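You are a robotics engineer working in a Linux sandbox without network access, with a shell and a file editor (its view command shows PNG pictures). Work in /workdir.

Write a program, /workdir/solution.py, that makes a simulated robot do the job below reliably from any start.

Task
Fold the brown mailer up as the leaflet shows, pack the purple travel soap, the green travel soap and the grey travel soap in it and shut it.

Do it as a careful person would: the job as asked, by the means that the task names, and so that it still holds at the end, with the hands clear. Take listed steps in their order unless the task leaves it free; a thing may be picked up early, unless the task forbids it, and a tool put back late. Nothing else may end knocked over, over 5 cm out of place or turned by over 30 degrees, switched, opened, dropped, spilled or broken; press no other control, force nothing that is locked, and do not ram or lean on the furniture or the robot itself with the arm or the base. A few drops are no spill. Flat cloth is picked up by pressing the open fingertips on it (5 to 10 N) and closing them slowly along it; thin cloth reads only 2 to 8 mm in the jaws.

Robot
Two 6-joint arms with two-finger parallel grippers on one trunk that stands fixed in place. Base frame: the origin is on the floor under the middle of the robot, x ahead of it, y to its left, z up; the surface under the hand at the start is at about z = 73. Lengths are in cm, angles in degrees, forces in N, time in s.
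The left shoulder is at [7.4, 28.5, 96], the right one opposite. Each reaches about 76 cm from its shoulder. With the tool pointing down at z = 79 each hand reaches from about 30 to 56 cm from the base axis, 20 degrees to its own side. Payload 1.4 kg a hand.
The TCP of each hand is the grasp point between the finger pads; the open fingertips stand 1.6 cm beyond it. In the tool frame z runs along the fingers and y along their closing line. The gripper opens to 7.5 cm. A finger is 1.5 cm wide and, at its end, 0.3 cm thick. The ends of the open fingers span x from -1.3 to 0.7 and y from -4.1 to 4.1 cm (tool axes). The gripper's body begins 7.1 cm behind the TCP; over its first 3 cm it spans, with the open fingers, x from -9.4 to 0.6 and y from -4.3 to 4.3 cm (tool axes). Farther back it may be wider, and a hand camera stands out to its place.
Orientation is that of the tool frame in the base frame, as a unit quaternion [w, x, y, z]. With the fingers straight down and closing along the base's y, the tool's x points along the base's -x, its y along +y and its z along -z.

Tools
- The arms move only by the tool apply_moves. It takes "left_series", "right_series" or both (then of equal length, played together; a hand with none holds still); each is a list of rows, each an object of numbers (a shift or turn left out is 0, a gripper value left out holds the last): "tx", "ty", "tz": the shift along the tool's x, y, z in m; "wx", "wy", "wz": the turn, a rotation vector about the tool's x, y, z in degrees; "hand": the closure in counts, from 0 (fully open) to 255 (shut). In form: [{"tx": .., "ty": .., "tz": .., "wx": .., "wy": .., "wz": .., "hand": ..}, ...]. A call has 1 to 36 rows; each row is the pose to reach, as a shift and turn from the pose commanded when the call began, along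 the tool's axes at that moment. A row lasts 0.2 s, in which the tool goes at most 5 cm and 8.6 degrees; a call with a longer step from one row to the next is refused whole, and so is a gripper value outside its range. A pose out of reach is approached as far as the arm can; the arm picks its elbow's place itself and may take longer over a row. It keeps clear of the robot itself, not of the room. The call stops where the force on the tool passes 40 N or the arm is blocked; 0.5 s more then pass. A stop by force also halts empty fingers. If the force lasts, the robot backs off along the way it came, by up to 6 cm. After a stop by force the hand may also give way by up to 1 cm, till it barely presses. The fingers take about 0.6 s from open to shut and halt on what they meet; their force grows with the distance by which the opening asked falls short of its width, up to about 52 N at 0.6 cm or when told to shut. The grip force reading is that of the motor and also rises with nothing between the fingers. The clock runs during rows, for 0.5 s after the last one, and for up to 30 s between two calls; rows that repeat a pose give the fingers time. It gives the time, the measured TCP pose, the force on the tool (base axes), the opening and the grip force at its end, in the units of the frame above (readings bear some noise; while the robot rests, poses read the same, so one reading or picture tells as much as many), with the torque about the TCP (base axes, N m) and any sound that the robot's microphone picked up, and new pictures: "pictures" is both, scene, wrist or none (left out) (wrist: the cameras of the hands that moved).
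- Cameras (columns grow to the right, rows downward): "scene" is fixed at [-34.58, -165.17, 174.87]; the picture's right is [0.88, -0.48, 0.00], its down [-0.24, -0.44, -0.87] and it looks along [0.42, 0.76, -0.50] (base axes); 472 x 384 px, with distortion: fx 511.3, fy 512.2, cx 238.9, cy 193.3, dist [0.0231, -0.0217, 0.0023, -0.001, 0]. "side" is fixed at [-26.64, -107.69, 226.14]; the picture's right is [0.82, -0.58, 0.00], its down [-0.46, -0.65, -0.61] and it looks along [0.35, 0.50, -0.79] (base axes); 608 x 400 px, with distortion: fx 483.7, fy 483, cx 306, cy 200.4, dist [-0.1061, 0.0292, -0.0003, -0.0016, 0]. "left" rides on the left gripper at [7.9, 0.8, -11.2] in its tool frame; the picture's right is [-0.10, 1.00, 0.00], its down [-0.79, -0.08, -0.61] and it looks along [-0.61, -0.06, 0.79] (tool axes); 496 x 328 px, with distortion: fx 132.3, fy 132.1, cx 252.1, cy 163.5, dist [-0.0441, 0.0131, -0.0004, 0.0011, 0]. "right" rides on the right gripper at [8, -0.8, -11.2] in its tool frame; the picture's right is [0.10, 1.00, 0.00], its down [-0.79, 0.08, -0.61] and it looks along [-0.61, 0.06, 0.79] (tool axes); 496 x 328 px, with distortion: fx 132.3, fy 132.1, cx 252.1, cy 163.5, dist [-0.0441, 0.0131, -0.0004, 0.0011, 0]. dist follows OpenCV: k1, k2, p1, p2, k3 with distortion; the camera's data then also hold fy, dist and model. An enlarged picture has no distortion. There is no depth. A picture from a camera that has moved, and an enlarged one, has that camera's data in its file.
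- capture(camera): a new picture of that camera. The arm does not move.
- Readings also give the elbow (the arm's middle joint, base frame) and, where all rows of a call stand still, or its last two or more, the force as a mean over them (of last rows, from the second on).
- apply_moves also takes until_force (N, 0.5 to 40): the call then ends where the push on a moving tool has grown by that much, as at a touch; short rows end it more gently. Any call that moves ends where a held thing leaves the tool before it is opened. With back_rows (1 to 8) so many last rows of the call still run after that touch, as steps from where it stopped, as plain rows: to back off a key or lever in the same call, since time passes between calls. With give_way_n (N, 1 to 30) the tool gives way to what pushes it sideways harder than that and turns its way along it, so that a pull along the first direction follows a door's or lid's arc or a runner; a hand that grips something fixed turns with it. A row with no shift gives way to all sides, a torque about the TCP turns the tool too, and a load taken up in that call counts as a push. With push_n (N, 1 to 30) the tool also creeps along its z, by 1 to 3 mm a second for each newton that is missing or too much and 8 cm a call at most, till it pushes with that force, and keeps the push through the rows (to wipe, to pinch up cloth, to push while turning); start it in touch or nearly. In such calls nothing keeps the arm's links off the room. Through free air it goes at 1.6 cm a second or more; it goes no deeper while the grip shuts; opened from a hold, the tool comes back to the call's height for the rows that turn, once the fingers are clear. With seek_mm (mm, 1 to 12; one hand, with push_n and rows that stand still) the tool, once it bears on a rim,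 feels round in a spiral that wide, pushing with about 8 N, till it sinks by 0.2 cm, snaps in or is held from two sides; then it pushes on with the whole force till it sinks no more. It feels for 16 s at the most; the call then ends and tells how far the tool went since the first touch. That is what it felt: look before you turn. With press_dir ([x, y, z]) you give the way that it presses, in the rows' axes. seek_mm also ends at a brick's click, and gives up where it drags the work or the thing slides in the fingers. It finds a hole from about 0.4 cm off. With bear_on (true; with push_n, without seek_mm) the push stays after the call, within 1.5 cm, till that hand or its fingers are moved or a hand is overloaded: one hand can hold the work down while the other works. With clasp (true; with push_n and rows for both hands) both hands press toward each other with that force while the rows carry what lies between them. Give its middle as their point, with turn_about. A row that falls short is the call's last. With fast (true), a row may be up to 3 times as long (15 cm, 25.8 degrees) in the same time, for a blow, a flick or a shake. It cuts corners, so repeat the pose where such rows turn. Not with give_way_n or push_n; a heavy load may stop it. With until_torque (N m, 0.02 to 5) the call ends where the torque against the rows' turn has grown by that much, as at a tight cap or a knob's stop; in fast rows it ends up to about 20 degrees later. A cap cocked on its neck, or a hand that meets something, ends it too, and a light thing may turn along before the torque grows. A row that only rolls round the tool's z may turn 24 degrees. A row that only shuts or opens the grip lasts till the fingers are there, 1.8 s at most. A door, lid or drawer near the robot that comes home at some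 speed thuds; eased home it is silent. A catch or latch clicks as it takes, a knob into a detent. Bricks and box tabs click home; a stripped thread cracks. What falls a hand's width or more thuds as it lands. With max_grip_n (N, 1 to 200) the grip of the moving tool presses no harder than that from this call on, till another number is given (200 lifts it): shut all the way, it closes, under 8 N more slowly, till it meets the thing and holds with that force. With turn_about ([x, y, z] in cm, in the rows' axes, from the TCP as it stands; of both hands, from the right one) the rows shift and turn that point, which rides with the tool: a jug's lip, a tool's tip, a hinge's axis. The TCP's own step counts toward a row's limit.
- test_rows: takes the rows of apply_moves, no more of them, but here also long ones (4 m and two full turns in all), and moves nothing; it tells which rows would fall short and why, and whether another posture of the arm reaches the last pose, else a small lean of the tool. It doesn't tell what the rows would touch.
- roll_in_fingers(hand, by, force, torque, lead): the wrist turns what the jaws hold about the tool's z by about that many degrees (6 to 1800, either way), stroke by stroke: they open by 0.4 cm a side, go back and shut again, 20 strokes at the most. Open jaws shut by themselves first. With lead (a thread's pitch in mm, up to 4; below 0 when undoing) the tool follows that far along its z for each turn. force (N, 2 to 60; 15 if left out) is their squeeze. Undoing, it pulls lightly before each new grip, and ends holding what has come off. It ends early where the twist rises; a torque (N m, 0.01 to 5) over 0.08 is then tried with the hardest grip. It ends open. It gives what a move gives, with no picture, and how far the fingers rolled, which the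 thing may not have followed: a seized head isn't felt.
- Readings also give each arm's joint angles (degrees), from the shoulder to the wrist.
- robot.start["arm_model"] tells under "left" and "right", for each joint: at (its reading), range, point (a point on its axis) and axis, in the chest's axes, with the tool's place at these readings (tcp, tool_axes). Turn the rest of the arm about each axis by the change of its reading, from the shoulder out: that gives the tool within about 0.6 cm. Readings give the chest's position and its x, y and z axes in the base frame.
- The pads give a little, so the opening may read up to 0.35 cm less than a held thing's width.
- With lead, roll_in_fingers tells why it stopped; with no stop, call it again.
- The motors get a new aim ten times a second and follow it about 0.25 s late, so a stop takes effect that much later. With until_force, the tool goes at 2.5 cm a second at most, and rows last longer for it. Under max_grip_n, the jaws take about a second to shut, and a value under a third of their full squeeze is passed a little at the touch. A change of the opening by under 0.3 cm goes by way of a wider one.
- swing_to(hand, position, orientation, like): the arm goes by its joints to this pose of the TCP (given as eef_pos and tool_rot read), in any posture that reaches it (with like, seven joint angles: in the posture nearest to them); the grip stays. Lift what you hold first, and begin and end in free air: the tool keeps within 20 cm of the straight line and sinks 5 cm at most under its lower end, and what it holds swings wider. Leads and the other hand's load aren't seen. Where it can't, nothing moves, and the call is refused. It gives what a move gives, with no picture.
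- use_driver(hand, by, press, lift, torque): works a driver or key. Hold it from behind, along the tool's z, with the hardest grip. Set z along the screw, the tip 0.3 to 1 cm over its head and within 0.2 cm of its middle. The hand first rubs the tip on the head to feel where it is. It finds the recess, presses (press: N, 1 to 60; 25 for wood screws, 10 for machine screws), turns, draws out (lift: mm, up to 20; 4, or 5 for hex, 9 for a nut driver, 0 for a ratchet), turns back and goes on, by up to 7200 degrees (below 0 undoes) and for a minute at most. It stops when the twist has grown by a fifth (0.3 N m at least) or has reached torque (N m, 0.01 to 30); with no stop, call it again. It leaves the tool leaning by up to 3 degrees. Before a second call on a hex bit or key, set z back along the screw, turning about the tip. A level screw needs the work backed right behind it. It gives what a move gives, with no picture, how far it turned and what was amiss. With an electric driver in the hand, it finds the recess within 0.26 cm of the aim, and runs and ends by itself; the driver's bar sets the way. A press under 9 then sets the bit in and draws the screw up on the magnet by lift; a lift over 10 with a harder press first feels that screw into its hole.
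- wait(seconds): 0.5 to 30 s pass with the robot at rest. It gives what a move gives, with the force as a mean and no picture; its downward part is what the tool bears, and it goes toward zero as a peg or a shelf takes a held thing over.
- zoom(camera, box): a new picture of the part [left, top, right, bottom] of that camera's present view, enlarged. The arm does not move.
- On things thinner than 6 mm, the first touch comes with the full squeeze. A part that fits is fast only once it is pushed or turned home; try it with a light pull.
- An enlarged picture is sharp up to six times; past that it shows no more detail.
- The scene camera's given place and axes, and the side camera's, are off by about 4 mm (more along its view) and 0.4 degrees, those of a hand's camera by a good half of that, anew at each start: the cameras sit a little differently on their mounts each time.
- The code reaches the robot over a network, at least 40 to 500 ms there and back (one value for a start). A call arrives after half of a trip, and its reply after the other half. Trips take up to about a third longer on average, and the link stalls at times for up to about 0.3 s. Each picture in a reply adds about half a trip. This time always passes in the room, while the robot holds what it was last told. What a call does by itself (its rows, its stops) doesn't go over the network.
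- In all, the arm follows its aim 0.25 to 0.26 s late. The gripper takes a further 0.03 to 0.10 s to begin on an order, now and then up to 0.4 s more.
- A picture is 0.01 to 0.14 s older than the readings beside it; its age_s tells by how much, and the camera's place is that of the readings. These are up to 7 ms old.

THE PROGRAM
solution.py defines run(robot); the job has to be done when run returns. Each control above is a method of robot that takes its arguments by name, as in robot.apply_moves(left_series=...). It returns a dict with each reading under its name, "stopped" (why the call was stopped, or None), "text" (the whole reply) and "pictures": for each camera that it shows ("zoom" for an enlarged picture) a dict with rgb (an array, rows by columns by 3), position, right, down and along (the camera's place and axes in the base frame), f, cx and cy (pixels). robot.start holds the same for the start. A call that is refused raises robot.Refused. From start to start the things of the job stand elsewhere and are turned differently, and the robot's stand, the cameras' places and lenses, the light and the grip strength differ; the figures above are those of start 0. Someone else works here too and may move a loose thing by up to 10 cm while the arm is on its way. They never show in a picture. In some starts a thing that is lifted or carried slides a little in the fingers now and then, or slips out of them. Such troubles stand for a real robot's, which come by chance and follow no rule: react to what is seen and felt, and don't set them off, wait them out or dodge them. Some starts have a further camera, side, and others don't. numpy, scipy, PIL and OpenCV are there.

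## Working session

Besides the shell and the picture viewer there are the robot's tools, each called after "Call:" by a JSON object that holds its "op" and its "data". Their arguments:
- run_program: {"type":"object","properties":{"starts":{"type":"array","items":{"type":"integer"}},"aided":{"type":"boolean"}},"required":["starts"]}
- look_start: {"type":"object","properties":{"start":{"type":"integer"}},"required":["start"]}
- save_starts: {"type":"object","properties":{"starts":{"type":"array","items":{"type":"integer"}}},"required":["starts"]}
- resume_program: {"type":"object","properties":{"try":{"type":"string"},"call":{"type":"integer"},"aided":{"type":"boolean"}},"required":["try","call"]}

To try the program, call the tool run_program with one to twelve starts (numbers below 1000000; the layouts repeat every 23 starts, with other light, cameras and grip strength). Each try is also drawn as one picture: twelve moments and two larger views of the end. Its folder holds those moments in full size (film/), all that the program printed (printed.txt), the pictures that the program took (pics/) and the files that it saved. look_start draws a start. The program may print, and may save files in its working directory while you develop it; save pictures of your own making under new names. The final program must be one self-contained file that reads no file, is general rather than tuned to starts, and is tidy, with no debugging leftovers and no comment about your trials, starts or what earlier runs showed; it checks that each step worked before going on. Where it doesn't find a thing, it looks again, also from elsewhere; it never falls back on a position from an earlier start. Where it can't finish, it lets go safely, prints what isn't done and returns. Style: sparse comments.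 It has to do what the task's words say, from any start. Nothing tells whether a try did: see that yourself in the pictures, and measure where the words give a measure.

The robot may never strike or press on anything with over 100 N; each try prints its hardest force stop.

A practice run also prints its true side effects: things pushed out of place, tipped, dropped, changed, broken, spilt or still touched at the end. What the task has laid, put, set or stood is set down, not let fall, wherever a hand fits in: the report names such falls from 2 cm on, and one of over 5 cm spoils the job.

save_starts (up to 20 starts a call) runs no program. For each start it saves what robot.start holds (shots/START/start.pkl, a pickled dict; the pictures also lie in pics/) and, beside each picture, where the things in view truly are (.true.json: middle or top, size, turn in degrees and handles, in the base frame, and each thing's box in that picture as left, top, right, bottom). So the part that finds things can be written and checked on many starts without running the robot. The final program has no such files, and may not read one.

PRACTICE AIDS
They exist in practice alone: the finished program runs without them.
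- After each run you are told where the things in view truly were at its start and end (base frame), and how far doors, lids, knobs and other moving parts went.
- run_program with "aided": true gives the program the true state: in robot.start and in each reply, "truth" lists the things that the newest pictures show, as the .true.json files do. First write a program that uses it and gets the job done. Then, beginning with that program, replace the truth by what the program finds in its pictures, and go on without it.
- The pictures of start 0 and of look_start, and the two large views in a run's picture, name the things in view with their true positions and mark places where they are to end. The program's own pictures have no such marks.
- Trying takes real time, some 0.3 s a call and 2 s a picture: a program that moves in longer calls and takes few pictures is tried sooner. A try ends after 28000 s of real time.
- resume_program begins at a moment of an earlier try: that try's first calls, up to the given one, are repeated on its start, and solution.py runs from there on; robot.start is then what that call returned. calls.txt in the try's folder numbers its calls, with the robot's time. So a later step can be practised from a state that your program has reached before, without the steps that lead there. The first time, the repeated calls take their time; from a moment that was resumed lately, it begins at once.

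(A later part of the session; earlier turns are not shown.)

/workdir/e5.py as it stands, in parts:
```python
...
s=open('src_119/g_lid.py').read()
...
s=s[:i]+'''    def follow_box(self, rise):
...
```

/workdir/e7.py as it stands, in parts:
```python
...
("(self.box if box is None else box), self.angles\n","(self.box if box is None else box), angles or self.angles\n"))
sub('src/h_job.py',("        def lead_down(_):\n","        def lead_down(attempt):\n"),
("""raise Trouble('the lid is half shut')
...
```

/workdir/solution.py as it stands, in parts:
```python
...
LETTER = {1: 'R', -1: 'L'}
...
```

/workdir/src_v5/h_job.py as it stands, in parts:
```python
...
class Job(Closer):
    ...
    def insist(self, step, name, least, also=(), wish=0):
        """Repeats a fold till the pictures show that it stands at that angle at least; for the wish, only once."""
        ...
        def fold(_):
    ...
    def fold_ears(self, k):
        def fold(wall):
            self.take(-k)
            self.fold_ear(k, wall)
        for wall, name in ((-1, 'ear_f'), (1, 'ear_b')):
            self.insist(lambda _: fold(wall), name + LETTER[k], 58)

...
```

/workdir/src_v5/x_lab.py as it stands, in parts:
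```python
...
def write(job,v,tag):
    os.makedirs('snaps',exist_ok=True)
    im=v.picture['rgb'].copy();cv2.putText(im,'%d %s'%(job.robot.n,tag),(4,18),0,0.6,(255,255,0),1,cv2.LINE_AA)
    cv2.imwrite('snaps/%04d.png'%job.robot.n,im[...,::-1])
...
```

```bash
cd /workdir && ls runs/140_start204/; grep -n "def say" -A8 src/x_dev.py; f=$(ls runs/140_start204/*.txt | grep -vE "calls|printed|forces" | head -1); sed -n '/next ears_left/,$p' $f | cut -c1-170 | head -70
```

```text
back_ear.pkl
calls.txt
ears_left.pkl
ears_right.pkl
film
film.png
forces.txt
lay_out.pkl
log.txt
pics
printed.txt
raise_back.pkl
raise_front.pkl
snaps
solution.py
start_front.pkl
survey.pkl
40:def say(*a):
41-    with open('log.txt','a') as f: print(*a,file=f)
42-SHORT={'front wall':'front','back wall':'back','lid':'lid','tuck flap':'tuck'}
43-for _s,_k in (('left','L'),('right','R')):
44-    SHORT.update({_s+' outer wall':'outer'+_k,_s+' wall top':'top'+_k,_s+' inner wall':'inner'+_k,_s+' front ear':'ear_f'+_k,_s+' back ear':'ear_b'+_k,_s+' lid wing':'wing'+_k})
45-def true_angles(r):
46-    return {SHORT[t['name'][13:]]:t['now'] for t in r.get('truth',[]) if 'now' in t}
47-def true_base(r):
48-    m=[t for t in r.get('truth',[]) if t['name']=='brown mailer']
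== next ears_left 199 t 460.7
  look 205 [39.9 -0.5] -90 true ([40.8, 0.3], -89.0) 0.89 front 91/92 back 75/75
  look 214 [40.  -0.7] -90 true ([41.0, 0.0], -89.0) 0.89 front 92/92 back 74/74 ear_fL 84/94
  look 223 [40.  -0.7] -89 true ([40.9, 0.0], -88.0) 0.87 front 91/92 back 64/63 ear_fL 84/94 ear_bL 88/86
   ! 227 apply_moves right hand out of reach, approached as far as the arm can: row 1 (row 1: the arm can't take that pose from this posture; short by 0.0 cm and 5.0 degr
  look 230 [40.  -0.7] -89 true ([40.9, 0.0], -88.0) 0.88 front 84/85 back 64/63 ear_fL 84/94
# 234 ears_left ([40.9, 0.0], -88.0, 0) {}
== next ears_right 234 t 534.0
  look 241 [40.   0.6] -90 true ([41.0, 1.2], -89.0) 0.91 front 92/91 back 64/63 ear_fL 84/94
  look 251 [40.2  0.9] -90 true ([41.2, 1.6], -89.0) 0.89 front 92/91 back 65/64 ear_fR 83/86 ear_fL 84/93
== next back_ear 254 t 576.7
VARIANT {}
# 258 a25 {'ear_bR': 18, 'back': 70} tip [13.63  4.92  1.53] F [-0.5 -1.5  0.1] w 0.0 42.9
       want [13.59  4.99  1.79]
# 260 a67 {'ear_bR': 64, 'back': 70} tip [11.83  2.8   2.72] F [-2.5 -0.1 -0.1] w 0.0 42.6
       want [11.98  3.09  2.69]
# 262 a108 {'ear_bR': 102, 'back': 68} tip [9.23 2.58 2.83] F [-1.5  0.7  0.1] w 0.0 42.9
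       want [9.39 2.62 2.91]
# 264 a150 {'ear_bR': 141, 'back': 58} tip [7.26 4.07 2.61] F [-2.4  2.3 -1.1] w 0.0 42.8
       want [7.1  3.82 2.34]
# 266 peak ([41.3, 1.7], -89.0, 0) {'ear_bR': 141, 'back': 58}
  look 268 [40.3  1. ] -90 true ([41.3, 1.7], -89.0) 0.85 front 92/91 back 62/61 ear_bR 45/82 ear_fL 84/93
VARIANT {'R': 2.8, 'H': 2.3, 'L': 4}
# 275 a43 {'ear_bR': 82, 'back': 61} tip [11.9   4.16  3.  ] F [-0.8  0.6  0.2] w 0.0 42.9
       want [12.44  5.14  2.88]
# 277 a79 {'ear_bR': 89, 'back': 61} tip [10.24  3.24  3.59] F [-1.3  0.4 -0.4] w 0.0 43.0
       want [11.12  4.13  3.41]
# 279 a114 {'ear_bR': 112, 'back': 61} tip [8.92 3.81 3.5 ] F [-1.7  1.3 -0.6] w 0.0 43.3
       want [9.38 3.99 3.48]
# 281 a150 {'ear_bR': 132, 'back': 48} tip [8.16 5.37 3.12] F [-1.9  1.7 -1.3] w 0.0 43.2
       want [7.88 4.77 3.08]
# 283 peak ([41.3, 1.7], -89.0, 0) {'ear_bR': 132, 'back': 48}
  look 285 [40.3  1. ] -90 true ([41.3, 1.7], -89.0) 0.86 front 92/91 back 61/60 ear_bR 46/82 ear_fL 84/93
VARIANT {'R': 3.3, 'H': 3.3, 'L': 4}
# 292 a43 {'ear_bR': 82, 'back': 60} tip [12.2   4.5   4.18] F [-0.3  0.1 -0.1] w 0.0 43.1
       want [12.8   5.39  3.93]
# 294 a79 {'ear_bR': 89, 'back': 60} tip [10.3   3.36  4.75] F [-1.3  0.6 -0.2] w 0.0 43.1
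       want [11.21  4.27  4.55]
# 296 a114 {'ear_bR': 112, 'back': 60} tip [8.68 3.86 4.65] F [-1.6  1.4 -0.4] w 0.0 43.3
       want [9.17 4.16 4.61]
# 298 a150 {'ear_bR': 133, 'back': 48} tip [7.73 5.72 4.19] F [-2.1  1.9 -1.5] w 0.0 42.7
       want [7.44 5.11 4.09]
# 300 peak ([41.3, 1.7], -89.0, 0) {'ear_bR': 133, 'back': 48}
  look 302 [40.3  1. ] -90 true ([41.3, 1.7], -89.0) 0.88 front 92/91 back 61/60 ear_bR 85/82 ear_fL 84/93
```

```bash
cd /workdir && python3 - <<'E'
p='src/h_job.py';s=open(p).read()
a="self.insist(lambda _: fold(wall), name + LETTER[k], 58)"
assert s.count(a)==1
open(p,'w').write(s.replace(a,"self.insist(lambda _: fold(wall), name + LETTER[k], 30, wish=58)"))
E
python3 build.py solution.py && python3 lint.py solution.py | tail -1; diff solution.py good_v5.py; cp solution.py good_v6.py
```

```text
2068 lines
longest 137
1864c1864
<             self.insist(lambda _: fold(wall), name + LETTER[k], 30, wish=58)
---
>             self.insist(lambda _: fold(wall), name + LETTER[k], 58)
```

Call:
{"op": "run_program", "data": {"starts": [204,214,215,216,217,218,219,220,221,222,223]}}

```text
start 204: the program ran to its end; ended at 1249 s after 570 calls; force stops 0; side effects: none; picture: runs/141_start204/film.png
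truly, at the start (base frame, cm): brown mailer middle [37.2, 8.3, 73.1], turned -112.0 degrees; travel soap middle [33.3, 41.9, 73.9], turned -38.0 degrees; brown mailer inside top [37.5, 8.2, 73.3], turned -112.0 degrees; travel soap middle [54.0, 49.4, 73.9], turned 132.0 degrees; travel soap middle [40.3, -29.1, 73.9], turned 109.0 degrees; brown mailer left front ear middle [33.6, 23.2, 73.1], turned to -0.0 degrees (shut 90.0, open 0.0); brown mailer left outer wall middle [42.5, 21.3, 73.1], turned to -0.0 degrees (shut 90.0, open 0.0); brown mailer left wall top middle [44.0, 25.0, 73.1], turned to 0.0 degrees (shut 90.0, open 0.0); brown mailer left inner wall middle [45.5, 28.6, 73.1], turned to 0.0 degrees (shut 90.0, open 0.0); brown mailer front wall middle [28.8, 11.7, 73.1], turned to -0.0 degrees (shut 90.0, open 0.0); brown mailer left back ear middle [50.1, 16.4, 73.1], turned to 0.0 degrees (shut 90.0, open 0.0); brown mailer back wall middle [45.5, 4.9, 73.1], turned to -0.0 degrees (shut 90.0, open 0.0); brown mailer right front ear middle [24.2, 0.2, 73.1], turned to -0.0 degrees (shut 90.0, open 0.0); brown mailer left lid wing middle [58.2, 12.5, 73.1], turned to 0.0 degrees (shut 90.0, open 0.0); brown mailer right inner wall middle [28.8, -11.9, 73.1], turned to 0.0 degrees (shut 90.0, open 0.0); brown mailer right outer wall middle [31.8, -4.6, 73.1], turned to -0.0 degrees (shut 90.0, open 0.0)
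truly, at the end (base frame, cm): brown mailer middle [41.1, 1.7, 73.1], turned -90.0 degrees; travel soap middle [41.2, 1.1, 74.2], turned -90.0 degrees; brown mailer inside top [41.5, 1.7, 73.3], turned -90.0 degrees; travel soap middle [41.2, 1.2, 76.0], turned 90.0 degrees; travel soap middle [41.6, 1.5, 77.8], turned -90.0 degrees; brown mailer left wall top middle [41.2, 11.8, 80.5], turned to 88.6 degrees (shut 90.0, open 0.0); brown mailer right wall top middle [41.0, -8.3, 80.5], turned to 89.6 degrees (shut 90.0, open 0.0); brown mailer left front ear middle [38.1, 11.8, 76.7], turned to 89.5 degrees (shut 90.0, open 0.0); brown mailer left outer wall middle [41.2, 12.1, 76.8], turned to 89.6 degrees (shut 90.0, open 0.0); brown mailer left inner wall middle [41.1, 11.4, 76.9], turned to 90.8 degrees (shut 90.0, open 0.0); brown mailer left lid wing middle [41.4, 11.0, 77.5], turned to 89.2 degrees (shut 90.0, open 0.0); brown mailer right front ear middle [37.9, -8.2, 76.7], turned to 89.5 degrees (shut 90.0, open 0.0); brown mailer right outer wall middle [41.0, -8.6, 76.8], turned to 89.6 degrees (shut 90.0, open 0.0); brown mailer left back ear middle [44.1, 11.7, 76.6], turned to 89.5 degrees (shut 90.0, open 0.0); brown mailer right inner wall middle [41.0, -7.9, 76.9], turned to 89.8 degrees (shut 90.0, open 0.0); brown mailer right lid wing middle [41.3, -7.5, 77.5], turned to 89.7 degrees (shut 90.0, open 0.0)
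truly, parts that move: brown mailer left front ear turns from 90 (shut) to 0 (open) degrees: -0 at the start, -13.1 to 161.5 on the way, 89.5 at the end; brown mailer left outer wall turns from 90 (shut) to 0 (open) degrees: -0 at the start, -0 to 90.3 on the way, 89.6 at the end; brown mailer left wall top turns from 90 (shut) to 0 (open) degrees: 0 at the start, -0.1 to 90.4 on the way, 88.6 at the end; brown mailer left inner wall turns from 90 (shut) to 0 (open) degrees: 0 at the start, 0 to 111.9 on the way, 90.8 at the end; brown mailer front wall turns from 90 (shut) to 0 (open) degrees: -0 at the start, -0 to 141.5 on the way, 89.2 at the end; brown mailer left back ear turns from 90 (shut) to 0 (open) degrees: 0 at the start, -2.9 to 146.2 on the way, 89.5 at the end; brown mailer back wall turns from 90 (shut) to 0 (open) degrees: -0 at the start, -0.6 to 136.1 on the way, 90.6 at the end; brown mailer right front ear turns from 90 (shut) to 0 (open) degrees: -0 at the start, -13.1 to 146 on the way, 89.5 at the end
The mailer is folded, packed and shut.

start 214: the program ran to its end; ended at 929 s after 504 calls; force stops 0; side effects: none; picture: runs/141_start214/film.png
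truly, at the start (base frame, cm): brown mailer middle [36.1, 13.6, 73.1], turned -116.0 degrees; travel soap middle [38.6, 44.9, 73.9], turned 48.0 degrees; brown mailer inside top [36.5, 13.5, 73.3], turned -116.0 degrees; travel soap middle [60.2, 44.7, 73.9], turned -12.0 degrees; travel soap middle [41.9, -21.0, 73.9], turned -179.0 degrees; brown mailer right wall top middle [28.4, -2.6, 73.1], turned to 0.0 degrees (shut 90.0, open 0.0); brown mailer right outer wall middle [30.1, 1.0, 73.1], turned to -0.0 degrees (shut 90.0, open 0.0); brown mailer right inner wall middle [26.7, -6.1, 73.1], turned to 0.0 degrees (shut 90.0, open 0.0); brown mailer left front ear middle [33.4, 28.7, 73.1], turned to -0.0 degrees (shut 90.0, open 0.0); brown mailer right front ear middle [22.7, 6.3, 73.1], turned to -0.0 degrees (shut 90.0, open 0.0); brown mailer right back ear middle [38.8, -1.4, 73.1], turned to 0.0 degrees (shut 90.0, open 0.0); brown mailer left wall top middle [43.9, 29.9, 73.1], turned to 0.0 degrees (shut 90.0, open 0.0); brown mailer left outer wall middle [42.2, 26.3, 73.1], turned to -0.0 degrees (shut 90.0, open 0.0); brown mailer left inner wall middle [45.6, 33.4, 73.1], turned to 0.0 degrees (shut 90.0, open 0.0); brown mailer front wall middle [28.0, 17.5, 73.1], turned to -0.0 degrees (shut 90.0, open 0.0); brown mailer right lid wing middle [47.1, -4.8, 73.1], turned to 0.0 degrees (shut 90.0, open 0.0)
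truly, at the end (base frame, cm): brown mailer middle [40.8, 0.3, 73.1], turned -91.0 degrees; travel soap middle [41.0, 0.0, 74.2], turned -91.0 degrees; brown mailer inside top [41.2, 0.3, 73.3], turned -91.0 degrees; travel soap middle [40.8, -0.2, 76.0], turned -91.0 degrees; travel soap middle [41.0, 0.7, 77.8], turned -92.0 degrees; brown mailer left wall top middle [41.0, 10.3, 80.4], turned to 90.9 degrees (shut 90.0, open 0.0); brown mailer left front ear middle [37.9, 10.4, 76.7], turned to 89.5 degrees (shut 90.0, open 0.0); brown mailer right wall top middle [40.6, -9.7, 80.4], turned to 91.8 degrees (shut 90.0, open 0.0); brown mailer left outer wall middle [41.0, 10.6, 76.8], turned to 89.6 degrees (shut 90.0, open 0.0); brown mailer left lid wing middle [41.2, 9.5, 77.5], turned to 89.2 degrees (shut 90.0, open 0.0); brown mailer left inner wall middle [41.0, 9.9, 76.8], turned to 88.5 degrees (shut 90.0, open 0.0); brown mailer left back ear middle [43.9, 10.2, 76.6], turned to 89.5 degrees (shut 90.0, open 0.0); brown mailer right front ear middle [37.5, -9.7, 76.7], turned to 89.5 degrees (shut 90.0, open 0.0); brown mailer right outer wall middle [40.6, -10.1, 76.8], turned to 89.6 degrees (shut 90.0, open 0.0); brown mailer right lid wing middle [40.8, -8.9, 77.5], turned to 89.8 degrees (shut 90.0, open 0.0); brown mailer right inner wall middle [40.6, -9.3, 76.8], turned to 87.6 degrees (shut 90.0, open 0.0)
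truly, parts that move: brown mailer right wall top turns from 90 (shut) to 0 (open) degrees: 0 at the start, 0 to 99.5 on the way, 91.8 at the end; brown mailer right outer wall turns from 90 (shut) to 0 (open) degrees: -0 at the start, -0 to 90.3 on the way, 89.6 at the end; brown mailer right inner wall turns from 90 (shut) to 0 (open) degrees: 0 at the start, 0 to 107.6 on the way, 87.6 at the end; brown mailer left front ear turns from 90 (shut) to 0 (open) degrees: -0 at the start, -13.3 to 160.8 on the way, 89.5 at the end; brown mailer right front ear turns from 90 (shut) to 0 (open) degrees: -0 at the start, -13.3 to 151.3 on the way, 89.5 at the end; brown mailer right back ear turns from 90 (shut) to 0 (open) degrees: 0 at the start, -5.2 to 140.8 on the way, 89.5 at the end; brown mailer left wall top turns from 90 (shut) to 0 (open) degrees: 0 at the start, 0 to 92.6 on the way, 90.9 at the end; brown mailer left outer wall turns from 90 (shut) to 0 (open) degrees: -0 at the start, -0.1 to 90.3 on the way, 89.6 at the end
The mailer is folded, packed and shut.

start 215: the program ran to its end; ended at 931 s after 500 calls; force stops 0; side effects: none; picture: runs/141_start215/film.png
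truly, at the start (base frame, cm): brown mailer middle [39.2, 22.5, 73.1], turned 149.0 degrees; travel soap middle [34.0, 54.7, 73.9], turned 35.0 degrees; brown mailer inside top [39.0, 22.1, 73.3], turned 149.0 degrees; travel soap middle [61.8, 48.5, 73.9], turned 179.0 degrees; travel soap middle [52.6, -21.4, 73.9], turned -73.0 degrees; brown mailer tuck flap middle [25.7, -0.3, 73.1], turned to -0.0 degrees (shut 90.0, open 0.0); brown mailer lid middle [30.0, 7.1, 73.1], turned to -0.0 degrees (shut 90.0, open 0.0); brown mailer left lid wing middle [40.3, 1.0, 73.1], turned to 0.0 degrees (shut 90.0, open 0.0); brown mailer right lid wing middle [19.8, 13.2, 73.1], turned to 0.0 degrees (shut 90.0, open 0.0); brown mailer back wall middle [34.6, 14.7, 73.1], turned to -0.0 degrees (shut 90.0, open 0.0); brown mailer right outer wall middle [27.2, 29.6, 73.1], turned to -0.0 degrees (shut 90.0, open 0.0); brown mailer right wall top middle [23.7, 31.7, 73.1], turned to -0.0 degrees (shut 90.0, open 0.0); brown mailer left back ear middle [45.3, 8.5, 73.1], turned to 0.0 degrees (shut 90.0, open 0.0); brown mailer right inner wall middle [20.4, 33.7, 73.1], turned to -0.0 degrees (shut 90.0, open 0.0); brown mailer right back ear middle [24.0, 21.2, 73.1], turned to 0.0 degrees (shut 90.0, open 0.0); brown mailer right front ear middle [33.1, 36.5, 73.1], turned to -0.0 degrees (shut 90.0, open 0.0)
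truly, at the end (base frame, cm): brown mailer middle [40.1, 0.6, 73.1], turned -92.0 degrees; brown mailer inside top [40.5, 0.6, 73.3], turned -92.0 degrees; travel soap middle [40.5, 0.4, 76.0], turned 89.0 degrees; travel soap middle [40.3, 0.5, 77.8], turned 88.0 degrees; brown mailer left wall top middle [40.5, 10.6, 80.5], turned to 88.6 degrees (shut 90.0, open 0.0); brown mailer right wall top middle [39.7, -9.4, 80.5], turned to 89.1 degrees (shut 90.0, open 0.0); brown mailer left front ear middle [37.4, 10.7, 76.7], turned to 89.5 degrees (shut 90.0, open 0.0); brown mailer left outer wall middle [40.5, 10.9, 76.8], turned to 89.6 degrees (shut 90.0, open 0.0); brown mailer left inner wall middle [40.5, 10.2, 76.9], turned to 90.9 degrees (shut 90.0, open 0.0); brown mailer left lid wing middle [40.7, 9.8, 77.5], turned to 89.2 degrees (shut 90.0, open 0.0); brown mailer right front ear middle [36.7, -9.3, 76.7], turned to 89.5 degrees (shut 90.0, open 0.0); brown mailer right outer wall middle [39.7, -9.7, 76.8], turned to 89.6 degrees (shut 90.0, open 0.0); brown mailer left back ear middle [43.4, 10.5, 76.6], turned to 89.5 degrees (shut 90.0, open 0.0); brown mailer right inner wall middle [39.7, -9.0, 76.9], turned to 90.3 degrees (shut 90.0, open 0.0); brown mailer right lid wing middle [40.0, -8.6, 77.5], turned to 89.2 degrees (shut 90.0, open 0.0); brown mailer lid middle [40.1, 0.6, 80.2], turned to 91.6 degrees (shut 90.0, open 0.0)
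truly, parts that move: brown mailer tuck flap turns from 90 (shut) to 0 (open) degrees: -0 at the start, -4.8 to 127.1 on the way, 88 at the end; brown mailer lid turns from 90 (shut) to 0 (open) degrees: -0 at the start, -24.8 to 91.7 on the way, 91.6 at the end; brown mailer left lid wing turns from 90 (shut) to 0 (open) degrees: 0 at the start, -0.7 to 170.8 on the way, 89.2 at the end; brown mailer right lid wing turns from 90 (shut) to 0 (open) degrees: 0 at the start, 0 to 164.4 on the way, 89.2 at the end; brown mailer back wall turns from 90 (shut) to 0 (open) degrees: -0 at the start, -0.5 to 140.2 on the way, 90.9 at the end; brown mailer right outer wall turns from 90 (shut) to 0 (open) degrees: -0 at the start, -0 to 90.3 on the way, 89.6 at the end; brown mailer right wall top turns from 90 (shut) to 0 (open) degrees: -0 at the start, -0.1 to 91.3 on the way, 89.1 at the end; brown mailer left back ear turns from 90 (shut) to 0 (open) degrees: 0 at the start, -10.4 to 147.3 on the way, 89.5 at the end
The mailer is folded, packed and shut.

start 216: the program ran to its end; ended at 959 s after 545 calls; force stops 0; side effects: none; picture: runs/141_start216/film.png
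truly, at the start (base frame, cm): brown mailer middle [40.8, -7.6, 73.1], turned -79.0 degrees; travel soap middle [39.0, 35.2, 73.9], turned 40.0 degrees; brown mailer inside top [41.2, -7.5, 73.3], turned -79.0 degrees; travel soap middle [69.3, 23.9, 73.9], turned 89.0 degrees; travel soap middle [38.2, -40.2, 73.9], turned -176.0 degrees; brown mailer left wall top middle [37.3, 10.1, 73.1], turned to 0.0 degrees (shut 90.0, open 0.0); brown mailer left inner wall middle [36.6, 13.9, 73.1], turned to 0.0 degrees (shut 90.0, open 0.0); brown mailer left outer wall middle [38.1, 6.2, 73.1], turned to -0.0 degrees (shut 90.0, open 0.0); brown mailer left front ear middle [29.7, 2.9, 73.1], turned to -0.0 degrees (shut 90.0, open 0.0); brown mailer left back ear middle [47.2, 6.3, 73.1], turned to 0.0 degrees (shut 90.0, open 0.0); brown mailer front wall middle [32.0, -9.3, 73.1], turned to -0.0 degrees (shut 90.0, open 0.0); brown mailer right front ear middle [34.5, -21.5, 73.1], turned to -0.0 degrees (shut 90.0, open 0.0); brown mailer back wall middle [49.7, -5.8, 73.1], turned to -0.0 degrees (shut 90.0, open 0.0); brown mailer right outer wall middle [43.6, -21.3, 73.1], turned to -0.0 degrees (shut 90.0, open 0.0); brown mailer left lid wing middle [56.1, 7.6, 73.1], turned to 0.0 degrees (shut 90.0, open 0.0); brown mailer right wall top middle [44.4, -25.2, 73.1], turned to 0.0 degrees (shut 90.0, open 0.0)
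truly, at the end (base frame, cm): brown mailer middle [32.2, 18.3, 73.1], turned -80.0 degrees; travel soap middle [32.8, 18.1, 74.2], turned -79.0 degrees; brown mailer inside top [32.6, 18.3, 73.3], turned -80.0 degrees; travel soap middle [32.8, 18.6, 76.0], turned -78.0 degrees; travel soap middle [32.4, 18.8, 77.8], turned -80.0 degrees; brown mailer left lid wing middle [30.2, 27.3, 81.6], turned to 88.5 degrees (shut 90.0, open 0.0); brown mailer left wall top middle [30.5, 28.1, 80.5], turned to 90.1 degrees (shut 90.0, open 0.0); brown mailer tuck flap middle [27.2, 17.4, 89.5], turned to -7.2 degrees (shut 90.0, open 0.0); brown mailer lid middle [33.4, 18.5, 83.8], turned to 49.6 degrees (shut 90.0, open 0.0); brown mailer left back ear middle [33.4, 28.6, 76.6], turned to 89.5 degrees (shut 90.0, open 0.0); brown mailer left outer wall middle [30.4, 28.5, 76.8], turned to 89.6 degrees (shut 90.0, open 0.0); brown mailer left inner wall middle [30.5, 27.8, 76.9], turned to 89.3 degrees (shut 90.0, open 0.0); brown mailer left front ear middle [27.3, 27.6, 76.8], turned to 89.5 degrees (shut 90.0, open 0.0); brown mailer back wall middle [37.5, 19.2, 76.8], turned to 91.1 degrees (shut 90.0, open 0.0); brown mailer front wall middle [26.7, 17.3, 76.8], turned to 87.2 degrees (shut 90.0, open 0.0); brown mailer right lid wing middle [33.4, 9.1, 81.6], turned to 89.2 degrees (shut 90.0, open 0.0)
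truly, parts that move: brown mailer left wall top turns from 90 (shut) to 0 (open) degrees: 0 at the start, 0 to 91.8 on the way, 90.1 at the end; brown mailer left inner wall turns from 90 (shut) to 0 (open) degrees: 0 at the start, -0.1 to 116.2 on the way, 89.3 at the end; brown mailer left outer wall turns from 90 (shut) to 0 (open) degrees: -0 at the start, -0 to 90.3 on the way, 89.6 at the end; brown mailer left front ear turns from 90 (shut) to 0 (open) degrees: -0 at the start, -20.7 to 158.4 on the way, 89.5 at the end; brown mailer left back ear turns from 90 (shut) to 0 (open) degrees: 0 at the start, -12.8 to 148.9 on the way, 89.5 at the end; brown mailer front wall turns from 90 (shut) to 0 (open) degrees: -0 at the start, -0 to 144.1 on the way, 87.2 at the end; brown mailer right front ear turns from 90 (shut) to 0 (open) degrees: -0 at the start, -20.7 to 154.8 on the way, 89.5 at the end; brown mailer back wall turns from 90 (shut) to 0 (open) degrees: -0 at the start, -0.5 to 141.4 on the way, 91.1 at the end
shut: the lid is half shut
shut: the lid is half shut
shut: the lid is half shut
shut: the lid is half shut
Not done: shut

start 217: the program ran to its end; ended at 914 s after 523 calls; force stops 0; side effects: none; picture: runs/141_start217/film.png
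truly, at the start (base frame, cm): brown mailer middle [42.0, 1.1, 73.1], turned -69.0 degrees; travel soap middle [35.5, 47.1, 73.9], turned 136.0 degrees; brown mailer inside top [42.3, 1.2, 73.3], turned -69.0 degrees; travel soap middle [58.5, 30.3, 73.9], turned -112.0 degrees; travel soap middle [62.6, -20.3, 73.9], turned 94.0 degrees; brown mailer front wall middle [33.5, -2.2, 73.1], turned to -0.0 degrees (shut 90.0, open 0.0); brown mailer right front ear middle [38.1, -13.7, 73.1], turned to -0.0 degrees (shut 90.0, open 0.0); brown mailer right outer wall middle [47.0, -12.0, 73.1], turned to -0.0 degrees (shut 90.0, open 0.0); brown mailer left front ear middle [29.2, 9.4, 73.1], turned to -0.0 degrees (shut 90.0, open 0.0); brown mailer right wall top middle [48.5, -15.7, 73.1], turned to 0.0 degrees (shut 90.0, open 0.0); brown mailer right inner wall middle [49.9, -19.4, 73.1], turned to 0.0 degrees (shut 90.0, open 0.0); brown mailer back wall middle [50.4, 4.3, 73.1], turned to -0.0 degrees (shut 90.0, open 0.0); brown mailer right back ear middle [54.7, -7.3, 73.1], turned to 0.0 degrees (shut 90.0, open 0.0); brown mailer left outer wall middle [36.9, 14.1, 73.1], turned to -0.0 degrees (shut 90.0, open 0.0); brown mailer left wall top middle [35.5, 17.8, 73.1], turned to 0.0 degrees (shut 90.0, open 0.0); brown mailer left back ear middle [45.8, 15.8, 73.1], turned to 0.0 degrees (shut 90.0, open 0.0)
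truly, at the end (base frame, cm): brown mailer middle [39.8, -0.1, 73.1], turned -92.0 degrees; travel soap middle [40.0, -0.3, 74.2], turned 87.0 degrees; brown mailer inside top [40.2, -0.1, 73.3], turned -92.0 degrees; travel soap middle [40.1, 0.2, 76.0], turned 87.0 degrees; travel soap middle [40.5, 0.3, 77.8], turned -95.0 degrees; brown mailer left wall top middle [40.2, 9.9, 80.4], turned to 90.8 degrees (shut 90.0, open 0.0); brown mailer right wall top middle [39.3, -10.1, 80.4], turned to 91.4 degrees (shut 90.0, open 0.0); brown mailer left front ear middle [37.1, 10.1, 76.7], turned to 89.5 degrees (shut 90.0, open 0.0); brown mailer left outer wall middle [40.2, 10.3, 76.8], turned to 89.6 degrees (shut 90.0, open 0.0); brown mailer left inner wall middle [40.2, 9.6, 76.8], turned to 88.6 degrees (shut 90.0, open 0.0); brown mailer left lid wing middle [40.4, 9.2, 77.5], turned to 89.2 degrees (shut 90.0, open 0.0); brown mailer right front ear middle [36.3, -9.9, 76.7], turned to 89.5 degrees (shut 90.0, open 0.0); brown mailer right outer wall middle [39.3, -10.4, 76.8], turned to 89.6 degrees (shut 90.0, open 0.0); brown mailer left back ear middle [43.1, 9.8, 76.6], turned to 89.5 degrees (shut 90.0, open 0.0); brown mailer right inner wall middle [39.3, -9.7, 76.8], turned to 88.1 degrees (shut 90.0, open 0.0); brown mailer right lid wing middle [39.6, -9.3, 77.5], turned to 89.2 degrees (shut 90.0, open 0.0)
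truly, parts that move: brown mailer front wall turns from 90 (shut) to 0 (open) degrees: -0 at the start, -0 to 143 on the way, 89.2 at the end; brown mailer right front ear turns from 90 (shut) to 0 (open) degrees: -0 at the start, -17.7 to 151.5 on the way, 89.5 at the end; brown mailer right outer wall turns from 90 (shut) to 0 (open) degrees: -0 at the start, -0 to 90.3 on the way, 89.6 at the end; brown mailer left front ear turns from 90 (shut) to 0 (open) degrees: -0 at the start, -17.7 to 155.2 on the way, 89.5 at the end; brown mailer right wall top turns from 90 (shut) to 0 (open) degrees: 0 at the start, 0 to 99.2 on the way, 91.4 at the end; brown mailer right inner wall turns from 90 (shut) to 0 (open) degrees: 0 at the start, 0 to 109.8 on the way, 88.1 at the end; brown mailer back wall turns from 90 (shut) to 0 (open) degrees: -0 at the start, -0.5 to 140.6 on the way, 90.6 at the end; brown mailer right back ear turns from 90 (shut) to 0 (open) degrees: 0 at the start, -11.2 to 143.1 on the way, 89.5 at the end
The mailer is folded, packed and shut.

start 218: the program ran to its end; ended at 1101 s after 517 calls; force stops 0; side effects: none; picture: runs/141_start218/film.png
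truly, at the start (base frame, cm): brown mailer middle [36.6, -4.9, 73.1], turned -99.0 degrees; travel soap middle [27.0, 36.7, 73.9], turned -132.0 degrees; brown mailer inside top [37.0, -5.0, 73.3], turned -99.0 degrees; travel soap middle [49.3, 22.5, 73.9], turned -133.0 degrees; travel soap middle [40.0, -33.5, 73.9], turned -127.0 degrees; brown mailer left front ear middle [29.7, 8.7, 73.1], turned to -0.0 degrees (shut 90.0, open 0.0); brown mailer left wall top middle [39.4, 12.8, 73.1], turned to 0.0 degrees (shut 90.0, open 0.0); brown mailer left inner wall middle [40.0, 16.7, 73.1], turned to 0.0 degrees (shut 90.0, open 0.0); brown mailer left outer wall middle [38.8, 8.9, 73.1], turned to -0.0 degrees (shut 90.0, open 0.0); brown mailer right front ear middle [25.9, -15.8, 73.1], turned to -0.0 degrees (shut 90.0, open 0.0); brown mailer right outer wall middle [34.5, -18.8, 73.1], turned to -0.0 degrees (shut 90.0, open 0.0); brown mailer front wall middle [27.7, -3.6, 73.1], turned to -0.0 degrees (shut 90.0, open 0.0); brown mailer right wall top middle [33.9, -22.7, 73.1], turned to 0.0 degrees (shut 90.0, open 0.0); brown mailer right back ear middle [43.5, -18.6, 73.1], turned to 0.0 degrees (shut 90.0, open 0.0); brown mailer back wall middle [45.6, -6.3, 73.1], turned to -0.0 degrees (shut 90.0, open 0.0); brown mailer right inner wall middle [33.3, -26.6, 73.1], turned to 0.0 degrees (shut 90.0, open 0.0)
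truly, at the end (base frame, cm): brown mailer middle [40.0, 0.9, 73.1], turned -93.0 degrees; brown mailer inside top [40.4, 0.9, 73.3], turned -93.0 degrees; travel soap middle [39.9, 0.7, 76.0], turned 87.0 degrees; travel soap middle [40.2, 0.9, 77.8], turned -92.0 degrees; brown mailer left wall top middle [40.5, 10.9, 80.5], turned to 89.7 degrees (shut 90.0, open 0.0); brown mailer right wall top middle [39.5, -9.1, 80.4], turned to 92.1 degrees (shut 90.0, open 0.0); brown mailer left front ear middle [37.4, 11.0, 76.7], turned to 89.5 degrees (shut 90.0, open 0.0); brown mailer left outer wall middle [40.5, 11.2, 76.8], turned to 89.6 degrees (shut 90.0, open 0.0); brown mailer right front ear middle [36.5, -9.0, 76.7], turned to 89.5 degrees (shut 90.0, open 0.0); brown mailer right outer wall middle [39.5, -9.5, 76.8], turned to 89.6 degrees (shut 90.0, open 0.0); brown mailer left lid wing middle [40.6, 10.1, 77.5], turned to 89.2 degrees (shut 90.0, open 0.0); brown mailer left inner wall middle [40.4, 10.5, 76.9], turned to 89.8 degrees (shut 90.0, open 0.0); brown mailer right inner wall middle [39.5, -8.7, 76.8], turned to 87.3 degrees (shut 90.0, open 0.0); brown mailer right lid wing middle [39.8, -8.2, 77.5], turned to 91.4 degrees (shut 90.0, open 0.0); brown mailer right back ear middle [42.4, -9.3, 76.6], turned to 89.5 degrees (shut 90.0, open 0.0); brown mailer left back ear middle [43.4, 10.7, 76.6], turned to 89.5 degrees (shut 90.0, open 0.0)
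truly, parts that move: brown mailer left front ear turns from 90 (shut) to 0 (open) degrees: -0 at the start, -12.4 to 158.6 on the way, 89.5 at the end; brown mailer left wall top turns from 90 (shut) to 0 (open) degrees: 0 at the start, 0 to 91.8 on the way, 89.7 at the end; brown mailer left inner wall turns from 90 (shut) to 0 (open) degrees: 0 at the start, 0 to 123 on the way, 89.8 at the end; brown mailer left outer wall turns from 90 (shut) to 0 (open) degrees: -0 at the start, -0.1 to 90.4 on the way, 89.6 at the end; brown mailer right front ear turns from 90 (shut) to 0 (open) degrees: -0 at the start, -12.4 to 150.7 on the way, 89.5 at the end; brown mailer right outer wall turns from 90 (shut) to 0 (open) degrees: -0 at the start, -0 to 90.3 on the way, 89.6 at the end; brown mailer front wall turns from 90 (shut) to 0 (open) degrees: -0 at the start, -0 to 141.1 on the way, 89.2 at the end; brown mailer right wall top turns from 90 (shut) to 0 (open) degrees: 0 at the start, -0.1 to 98.9 on the way, 92.1 at the end
The mailer is folded, packed and shut.

start 219: the program ran to its end; ended at 952 s after 527 calls; force stops 0; side effects: none; picture: runs/141_start219/film.png
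truly, at the start (base frame, cm): brown mailer middle [31.4, -3.3, 73.1], turned -85.0 degrees; travel soap middle [35.5, 29.4, 73.9], turned -77.0 degrees; brown mailer inside top [31.8, -3.3, 73.3], turned -85.0 degrees; travel soap middle [56.3, 36.0, 73.9], turned -108.0 degrees; travel soap middle [31.0, -41.8, 73.9], turned 31.0 degrees; brown mailer left inner wall middle [29.6, 18.5, 73.1], turned to 0.0 degrees (shut 90.0, open 0.0); brown mailer left wall top middle [29.9, 14.6, 73.1], turned to 0.0 degrees (shut 90.0, open 0.0); brown mailer left outer wall middle [30.2, 10.6, 73.1], turned to -0.0 degrees (shut 90.0, open 0.0); brown mailer left back ear middle [39.2, 9.8, 73.1], turned to 0.0 degrees (shut 90.0, open 0.0); brown mailer right outer wall middle [32.6, -17.3, 73.1], turned to -0.0 degrees (shut 90.0, open 0.0); brown mailer left front ear middle [21.5, 8.3, 73.1], turned to -0.0 degrees (shut 90.0, open 0.0); brown mailer right front ear middle [23.6, -16.4, 73.1], turned to -0.0 degrees (shut 90.0, open 0.0); brown mailer left lid wing middle [48.2, 10.1, 73.1], turned to 0.0 degrees (shut 90.0, open 0.0); brown mailer right wall top middle [32.9, -21.2, 73.1], turned to 0.0 degrees (shut 90.0, open 0.0); brown mailer right back ear middle [41.3, -14.9, 73.1], turned to 0.0 degrees (shut 90.0, open 0.0); brown mailer right inner wall middle [33.3, -25.1, 73.1], turned to 0.0 degrees (shut 90.0, open 0.0)
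truly, at the end (base frame, cm): brown mailer middle [40.5, 0.5, 73.1], turned -91.0 degrees; travel soap middle [40.8, 0.5, 74.2], turned 90.0 degrees; brown mailer inside top [40.9, 0.4, 73.3], turned -91.0 degrees; travel soap middle [40.7, 0.4, 76.0], turned 89.0 degrees; travel soap middle [40.4, 0.6, 77.8], turned 90.0 degrees; brown mailer left wall top middle [40.7, 10.5, 80.4], turned to 90.7 degrees (shut 90.0, open 0.0); brown mailer right wall top middle [40.2, -9.6, 80.4], turned to 92.5 degrees (shut 90.0, open 0.0); brown mailer left front ear middle [37.6, 10.5, 76.7], turned to 89.5 degrees (shut 90.0, open 0.0); brown mailer left outer wall middle [40.7, 10.8, 76.8], turned to 89.6 degrees (shut 90.0, open 0.0); brown mailer right front ear middle [37.2, -9.5, 76.7], turned to 89.5 degrees (shut 90.0, open 0.0); brown mailer left lid wing middle [40.9, 9.7, 77.5], turned to 89.2 degrees (shut 90.0, open 0.0); brown mailer left inner wall middle [40.7, 10.1, 76.9], turned to 88.8 degrees (shut 90.0, open 0.0); brown mailer right outer wall middle [40.2, -9.9, 76.8], turned to 89.6 degrees (shut 90.0, open 0.0); brown mailer right inner wall middle [40.3, -9.2, 76.8], turned to 86.9 degrees (shut 90.0, open 0.0); brown mailer right lid wing middle [40.5, -8.7, 77.5], turned to 90.5 degrees (shut 90.0, open 0.0); brown mailer right back ear middle [43.2, -9.6, 76.6], turned to 89.5 degrees (shut 90.0, open 0.0)
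truly, parts that move: brown mailer left inner wall turns from 90 (shut) to 0 (open) degrees: 0 at the start, -0.1 to 112.4 on the way, 88.8 at the end; brown mailer left wall top turns from 90 (shut) to 0 (open) degrees: 0 at the start, 0 to 92.2 on the way, 90.7 at the end; brown mailer left outer wall turns from 90 (shut) to 0 (open) degrees: -0 at the start, -0.1 to 90.3 on the way, 89.6 at the end; brown mailer left back ear turns from 90 (shut) to 0 (open) degrees: 0 at the start, -13.8 to 148.5 on the way, 89.5 at the end; brown mailer right outer wall turns from 90 (shut) to 0 (open) degrees: -0 at the start, -0 to 90.3 on the way, 89.6 at the end; brown mailer left front ear turns from 90 (shut) to 0 (open) degrees: -0 at the start, -17 to 162.4 on the way, 89.5 at the end; brown mailer right front ear turns from 90 (shut) to 0 (open) degrees: -0 at the start, -17 to 152.6 on the way, 89.5 at the end; brown mailer left lid wing turns from 90 (shut) to 0 (open) degrees: 0 at the start, -1.4 to 169.5 on the way, 89.2 at the end
The mailer is folded, packed and shut.

start 220: the program ran to its end; ended at 869 s after 496 calls; force stops 0; side effects: none; picture: runs/141_start220/film.png
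truly, at the start (base frame, cm): brown mailer middle [43.6, -9.1, 73.1], turned -125.0 degrees; travel soap middle [34.0, 43.9, 73.9], turned 54.0 degrees; brown mailer inside top [44.0, -9.3, 73.3], turned -125.0 degrees; travel soap middle [55.8, 27.7, 73.9], turned 133.0 degrees; travel soap middle [32.0, -37.5, 73.9], turned -107.0 degrees; brown mailer right outer wall middle [35.6, -20.6, 73.1], turned to 0.0 degrees (shut 90.0, open 0.0); brown mailer right front ear middle [29.2, -14.1, 73.2], turned to 0.0 degrees (shut 90.0, open 0.0); brown mailer right wall top middle [33.3, -23.8, 73.1], turned to 0.0 degrees (shut 90.0, open 0.0); brown mailer right back ear middle [43.8, -24.4, 73.1], turned to 0.0 degrees (shut 90.0, open 0.0); brown mailer front wall middle [36.3, -3.9, 73.1], turned to -0.0 degrees (shut 90.0, open 0.0); brown mailer right inner wall middle [31.0, -27.0, 73.1], turned to 0.0 degrees (shut 90.0, open 0.0); brown mailer back wall middle [51.0, -14.3, 73.1], turned to 0.0 degrees (shut 90.0, open 0.0); brown mailer right lid wing middle [51.4, -29.1, 73.1], turned to 0.0 degrees (shut 90.0, open 0.0); brown mailer lid middle [58.3, -19.4, 73.1], turned to -0.0 degrees (shut 90.0, open 0.0); brown mailer left front ear middle [43.5, 6.1, 73.2], turned to 0.0 degrees (shut 90.0, open 0.0); brown mailer left outer wall middle [51.7, 2.3, 73.2], turned to 0.0 degrees (shut 90.0, open 0.0)
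truly, at the end (base frame, cm): brown mailer middle [40.5, 0.6, 73.1], turned -91.0 degrees; travel soap middle [40.8, 0.0, 74.2], turned -91.0 degrees; brown mailer inside top [40.9, 0.6, 73.3], turned -91.0 degrees; travel soap middle [40.8, 0.0, 76.0], turned 88.0 degrees; travel soap middle [40.7, 0.3, 77.8], turned 88.0 degrees; brown mailer left wall top middle [40.7, 10.7, 80.4], turned to 90.5 degrees (shut 90.0, open 0.0); brown mailer right wall top middle [40.3, -9.4, 80.4], turned to 92.4 degrees (shut 90.0, open 0.0); brown mailer left front ear middle [37.6, 10.7, 76.7], turned to 89.5 degrees (shut 90.0, open 0.0); brown mailer left outer wall middle [40.7, 11.0, 76.8], turned to 89.6 degrees (shut 90.0, open 0.0); brown mailer right front ear middle [37.3, -9.3, 76.7], turned to 89.5 degrees (shut 90.0, open 0.0); brown mailer left lid wing middle [40.9, 9.9, 77.5], turned to 89.2 degrees (shut 90.0, open 0.0); brown mailer left inner wall middle [40.7, 10.3, 76.9], turned to 88.9 degrees (shut 90.0, open 0.0); brown mailer right outer wall middle [40.3, -9.7, 76.8], turned to 89.6 degrees (shut 90.0, open 0.0); brown mailer right inner wall middle [40.3, -9.0, 76.8], turned to 87.1 degrees (shut 90.0, open 0.0); brown mailer right lid wing middle [40.6, -8.6, 77.5], turned to 90.1 degrees (shut 90.0, open 0.0); brown mailer left back ear middle [43.6, 10.6, 76.6], turned to 89.5 degrees (shut 90.0, open 0.0)
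truly, parts that move: brown mailer right outer wall turns from 90 (shut) to 0 (open) degrees: 0 at the start, 0 to 90.3 on the way, 89.6 at the end; brown mailer right front ear turns from 90 (shut) to 0 (open) degrees: 0 at the start, -22.4 to 158.4 on the way, 89.5 at the end; brown mailer right wall top turns from 90 (shut) to 0 (open) degrees: 0 at the start, -0.1 to 99.5 on the way, 92.4 at the end; brown mailer right back ear turns from 90 (shut) to 0 (open) degrees: 0 at the start, -8.9 to 152.1 on the way, 89.5 at the end; brown mailer front wall turns from 90 (shut) to 0 (open) degrees: -0 at the start, -0 to 144.8 on the way, 89.2 at the end; brown mailer right inner wall turns from 90 (shut) to 0 (open) degrees: 0 at the start, -0.1 to 100.2 on the way, 87.1 at the end; brown mailer back wall turns from 90 (shut) to 0 (open) degrees: 0 at the start, -0.5 to 139.5 on the way, 90.9 at the end; brown mailer right lid wing turns from 90 (shut) to 0 (open) degrees: 0 at the start, 0 to 169.1 on the way, 90.1 at the end
The mailer is folded, packed and shut.

start 221: the program ran to its end; ended at 1104 s after 555 calls; force stops 0; side effects: none; picture: runs/141_start221/film.png
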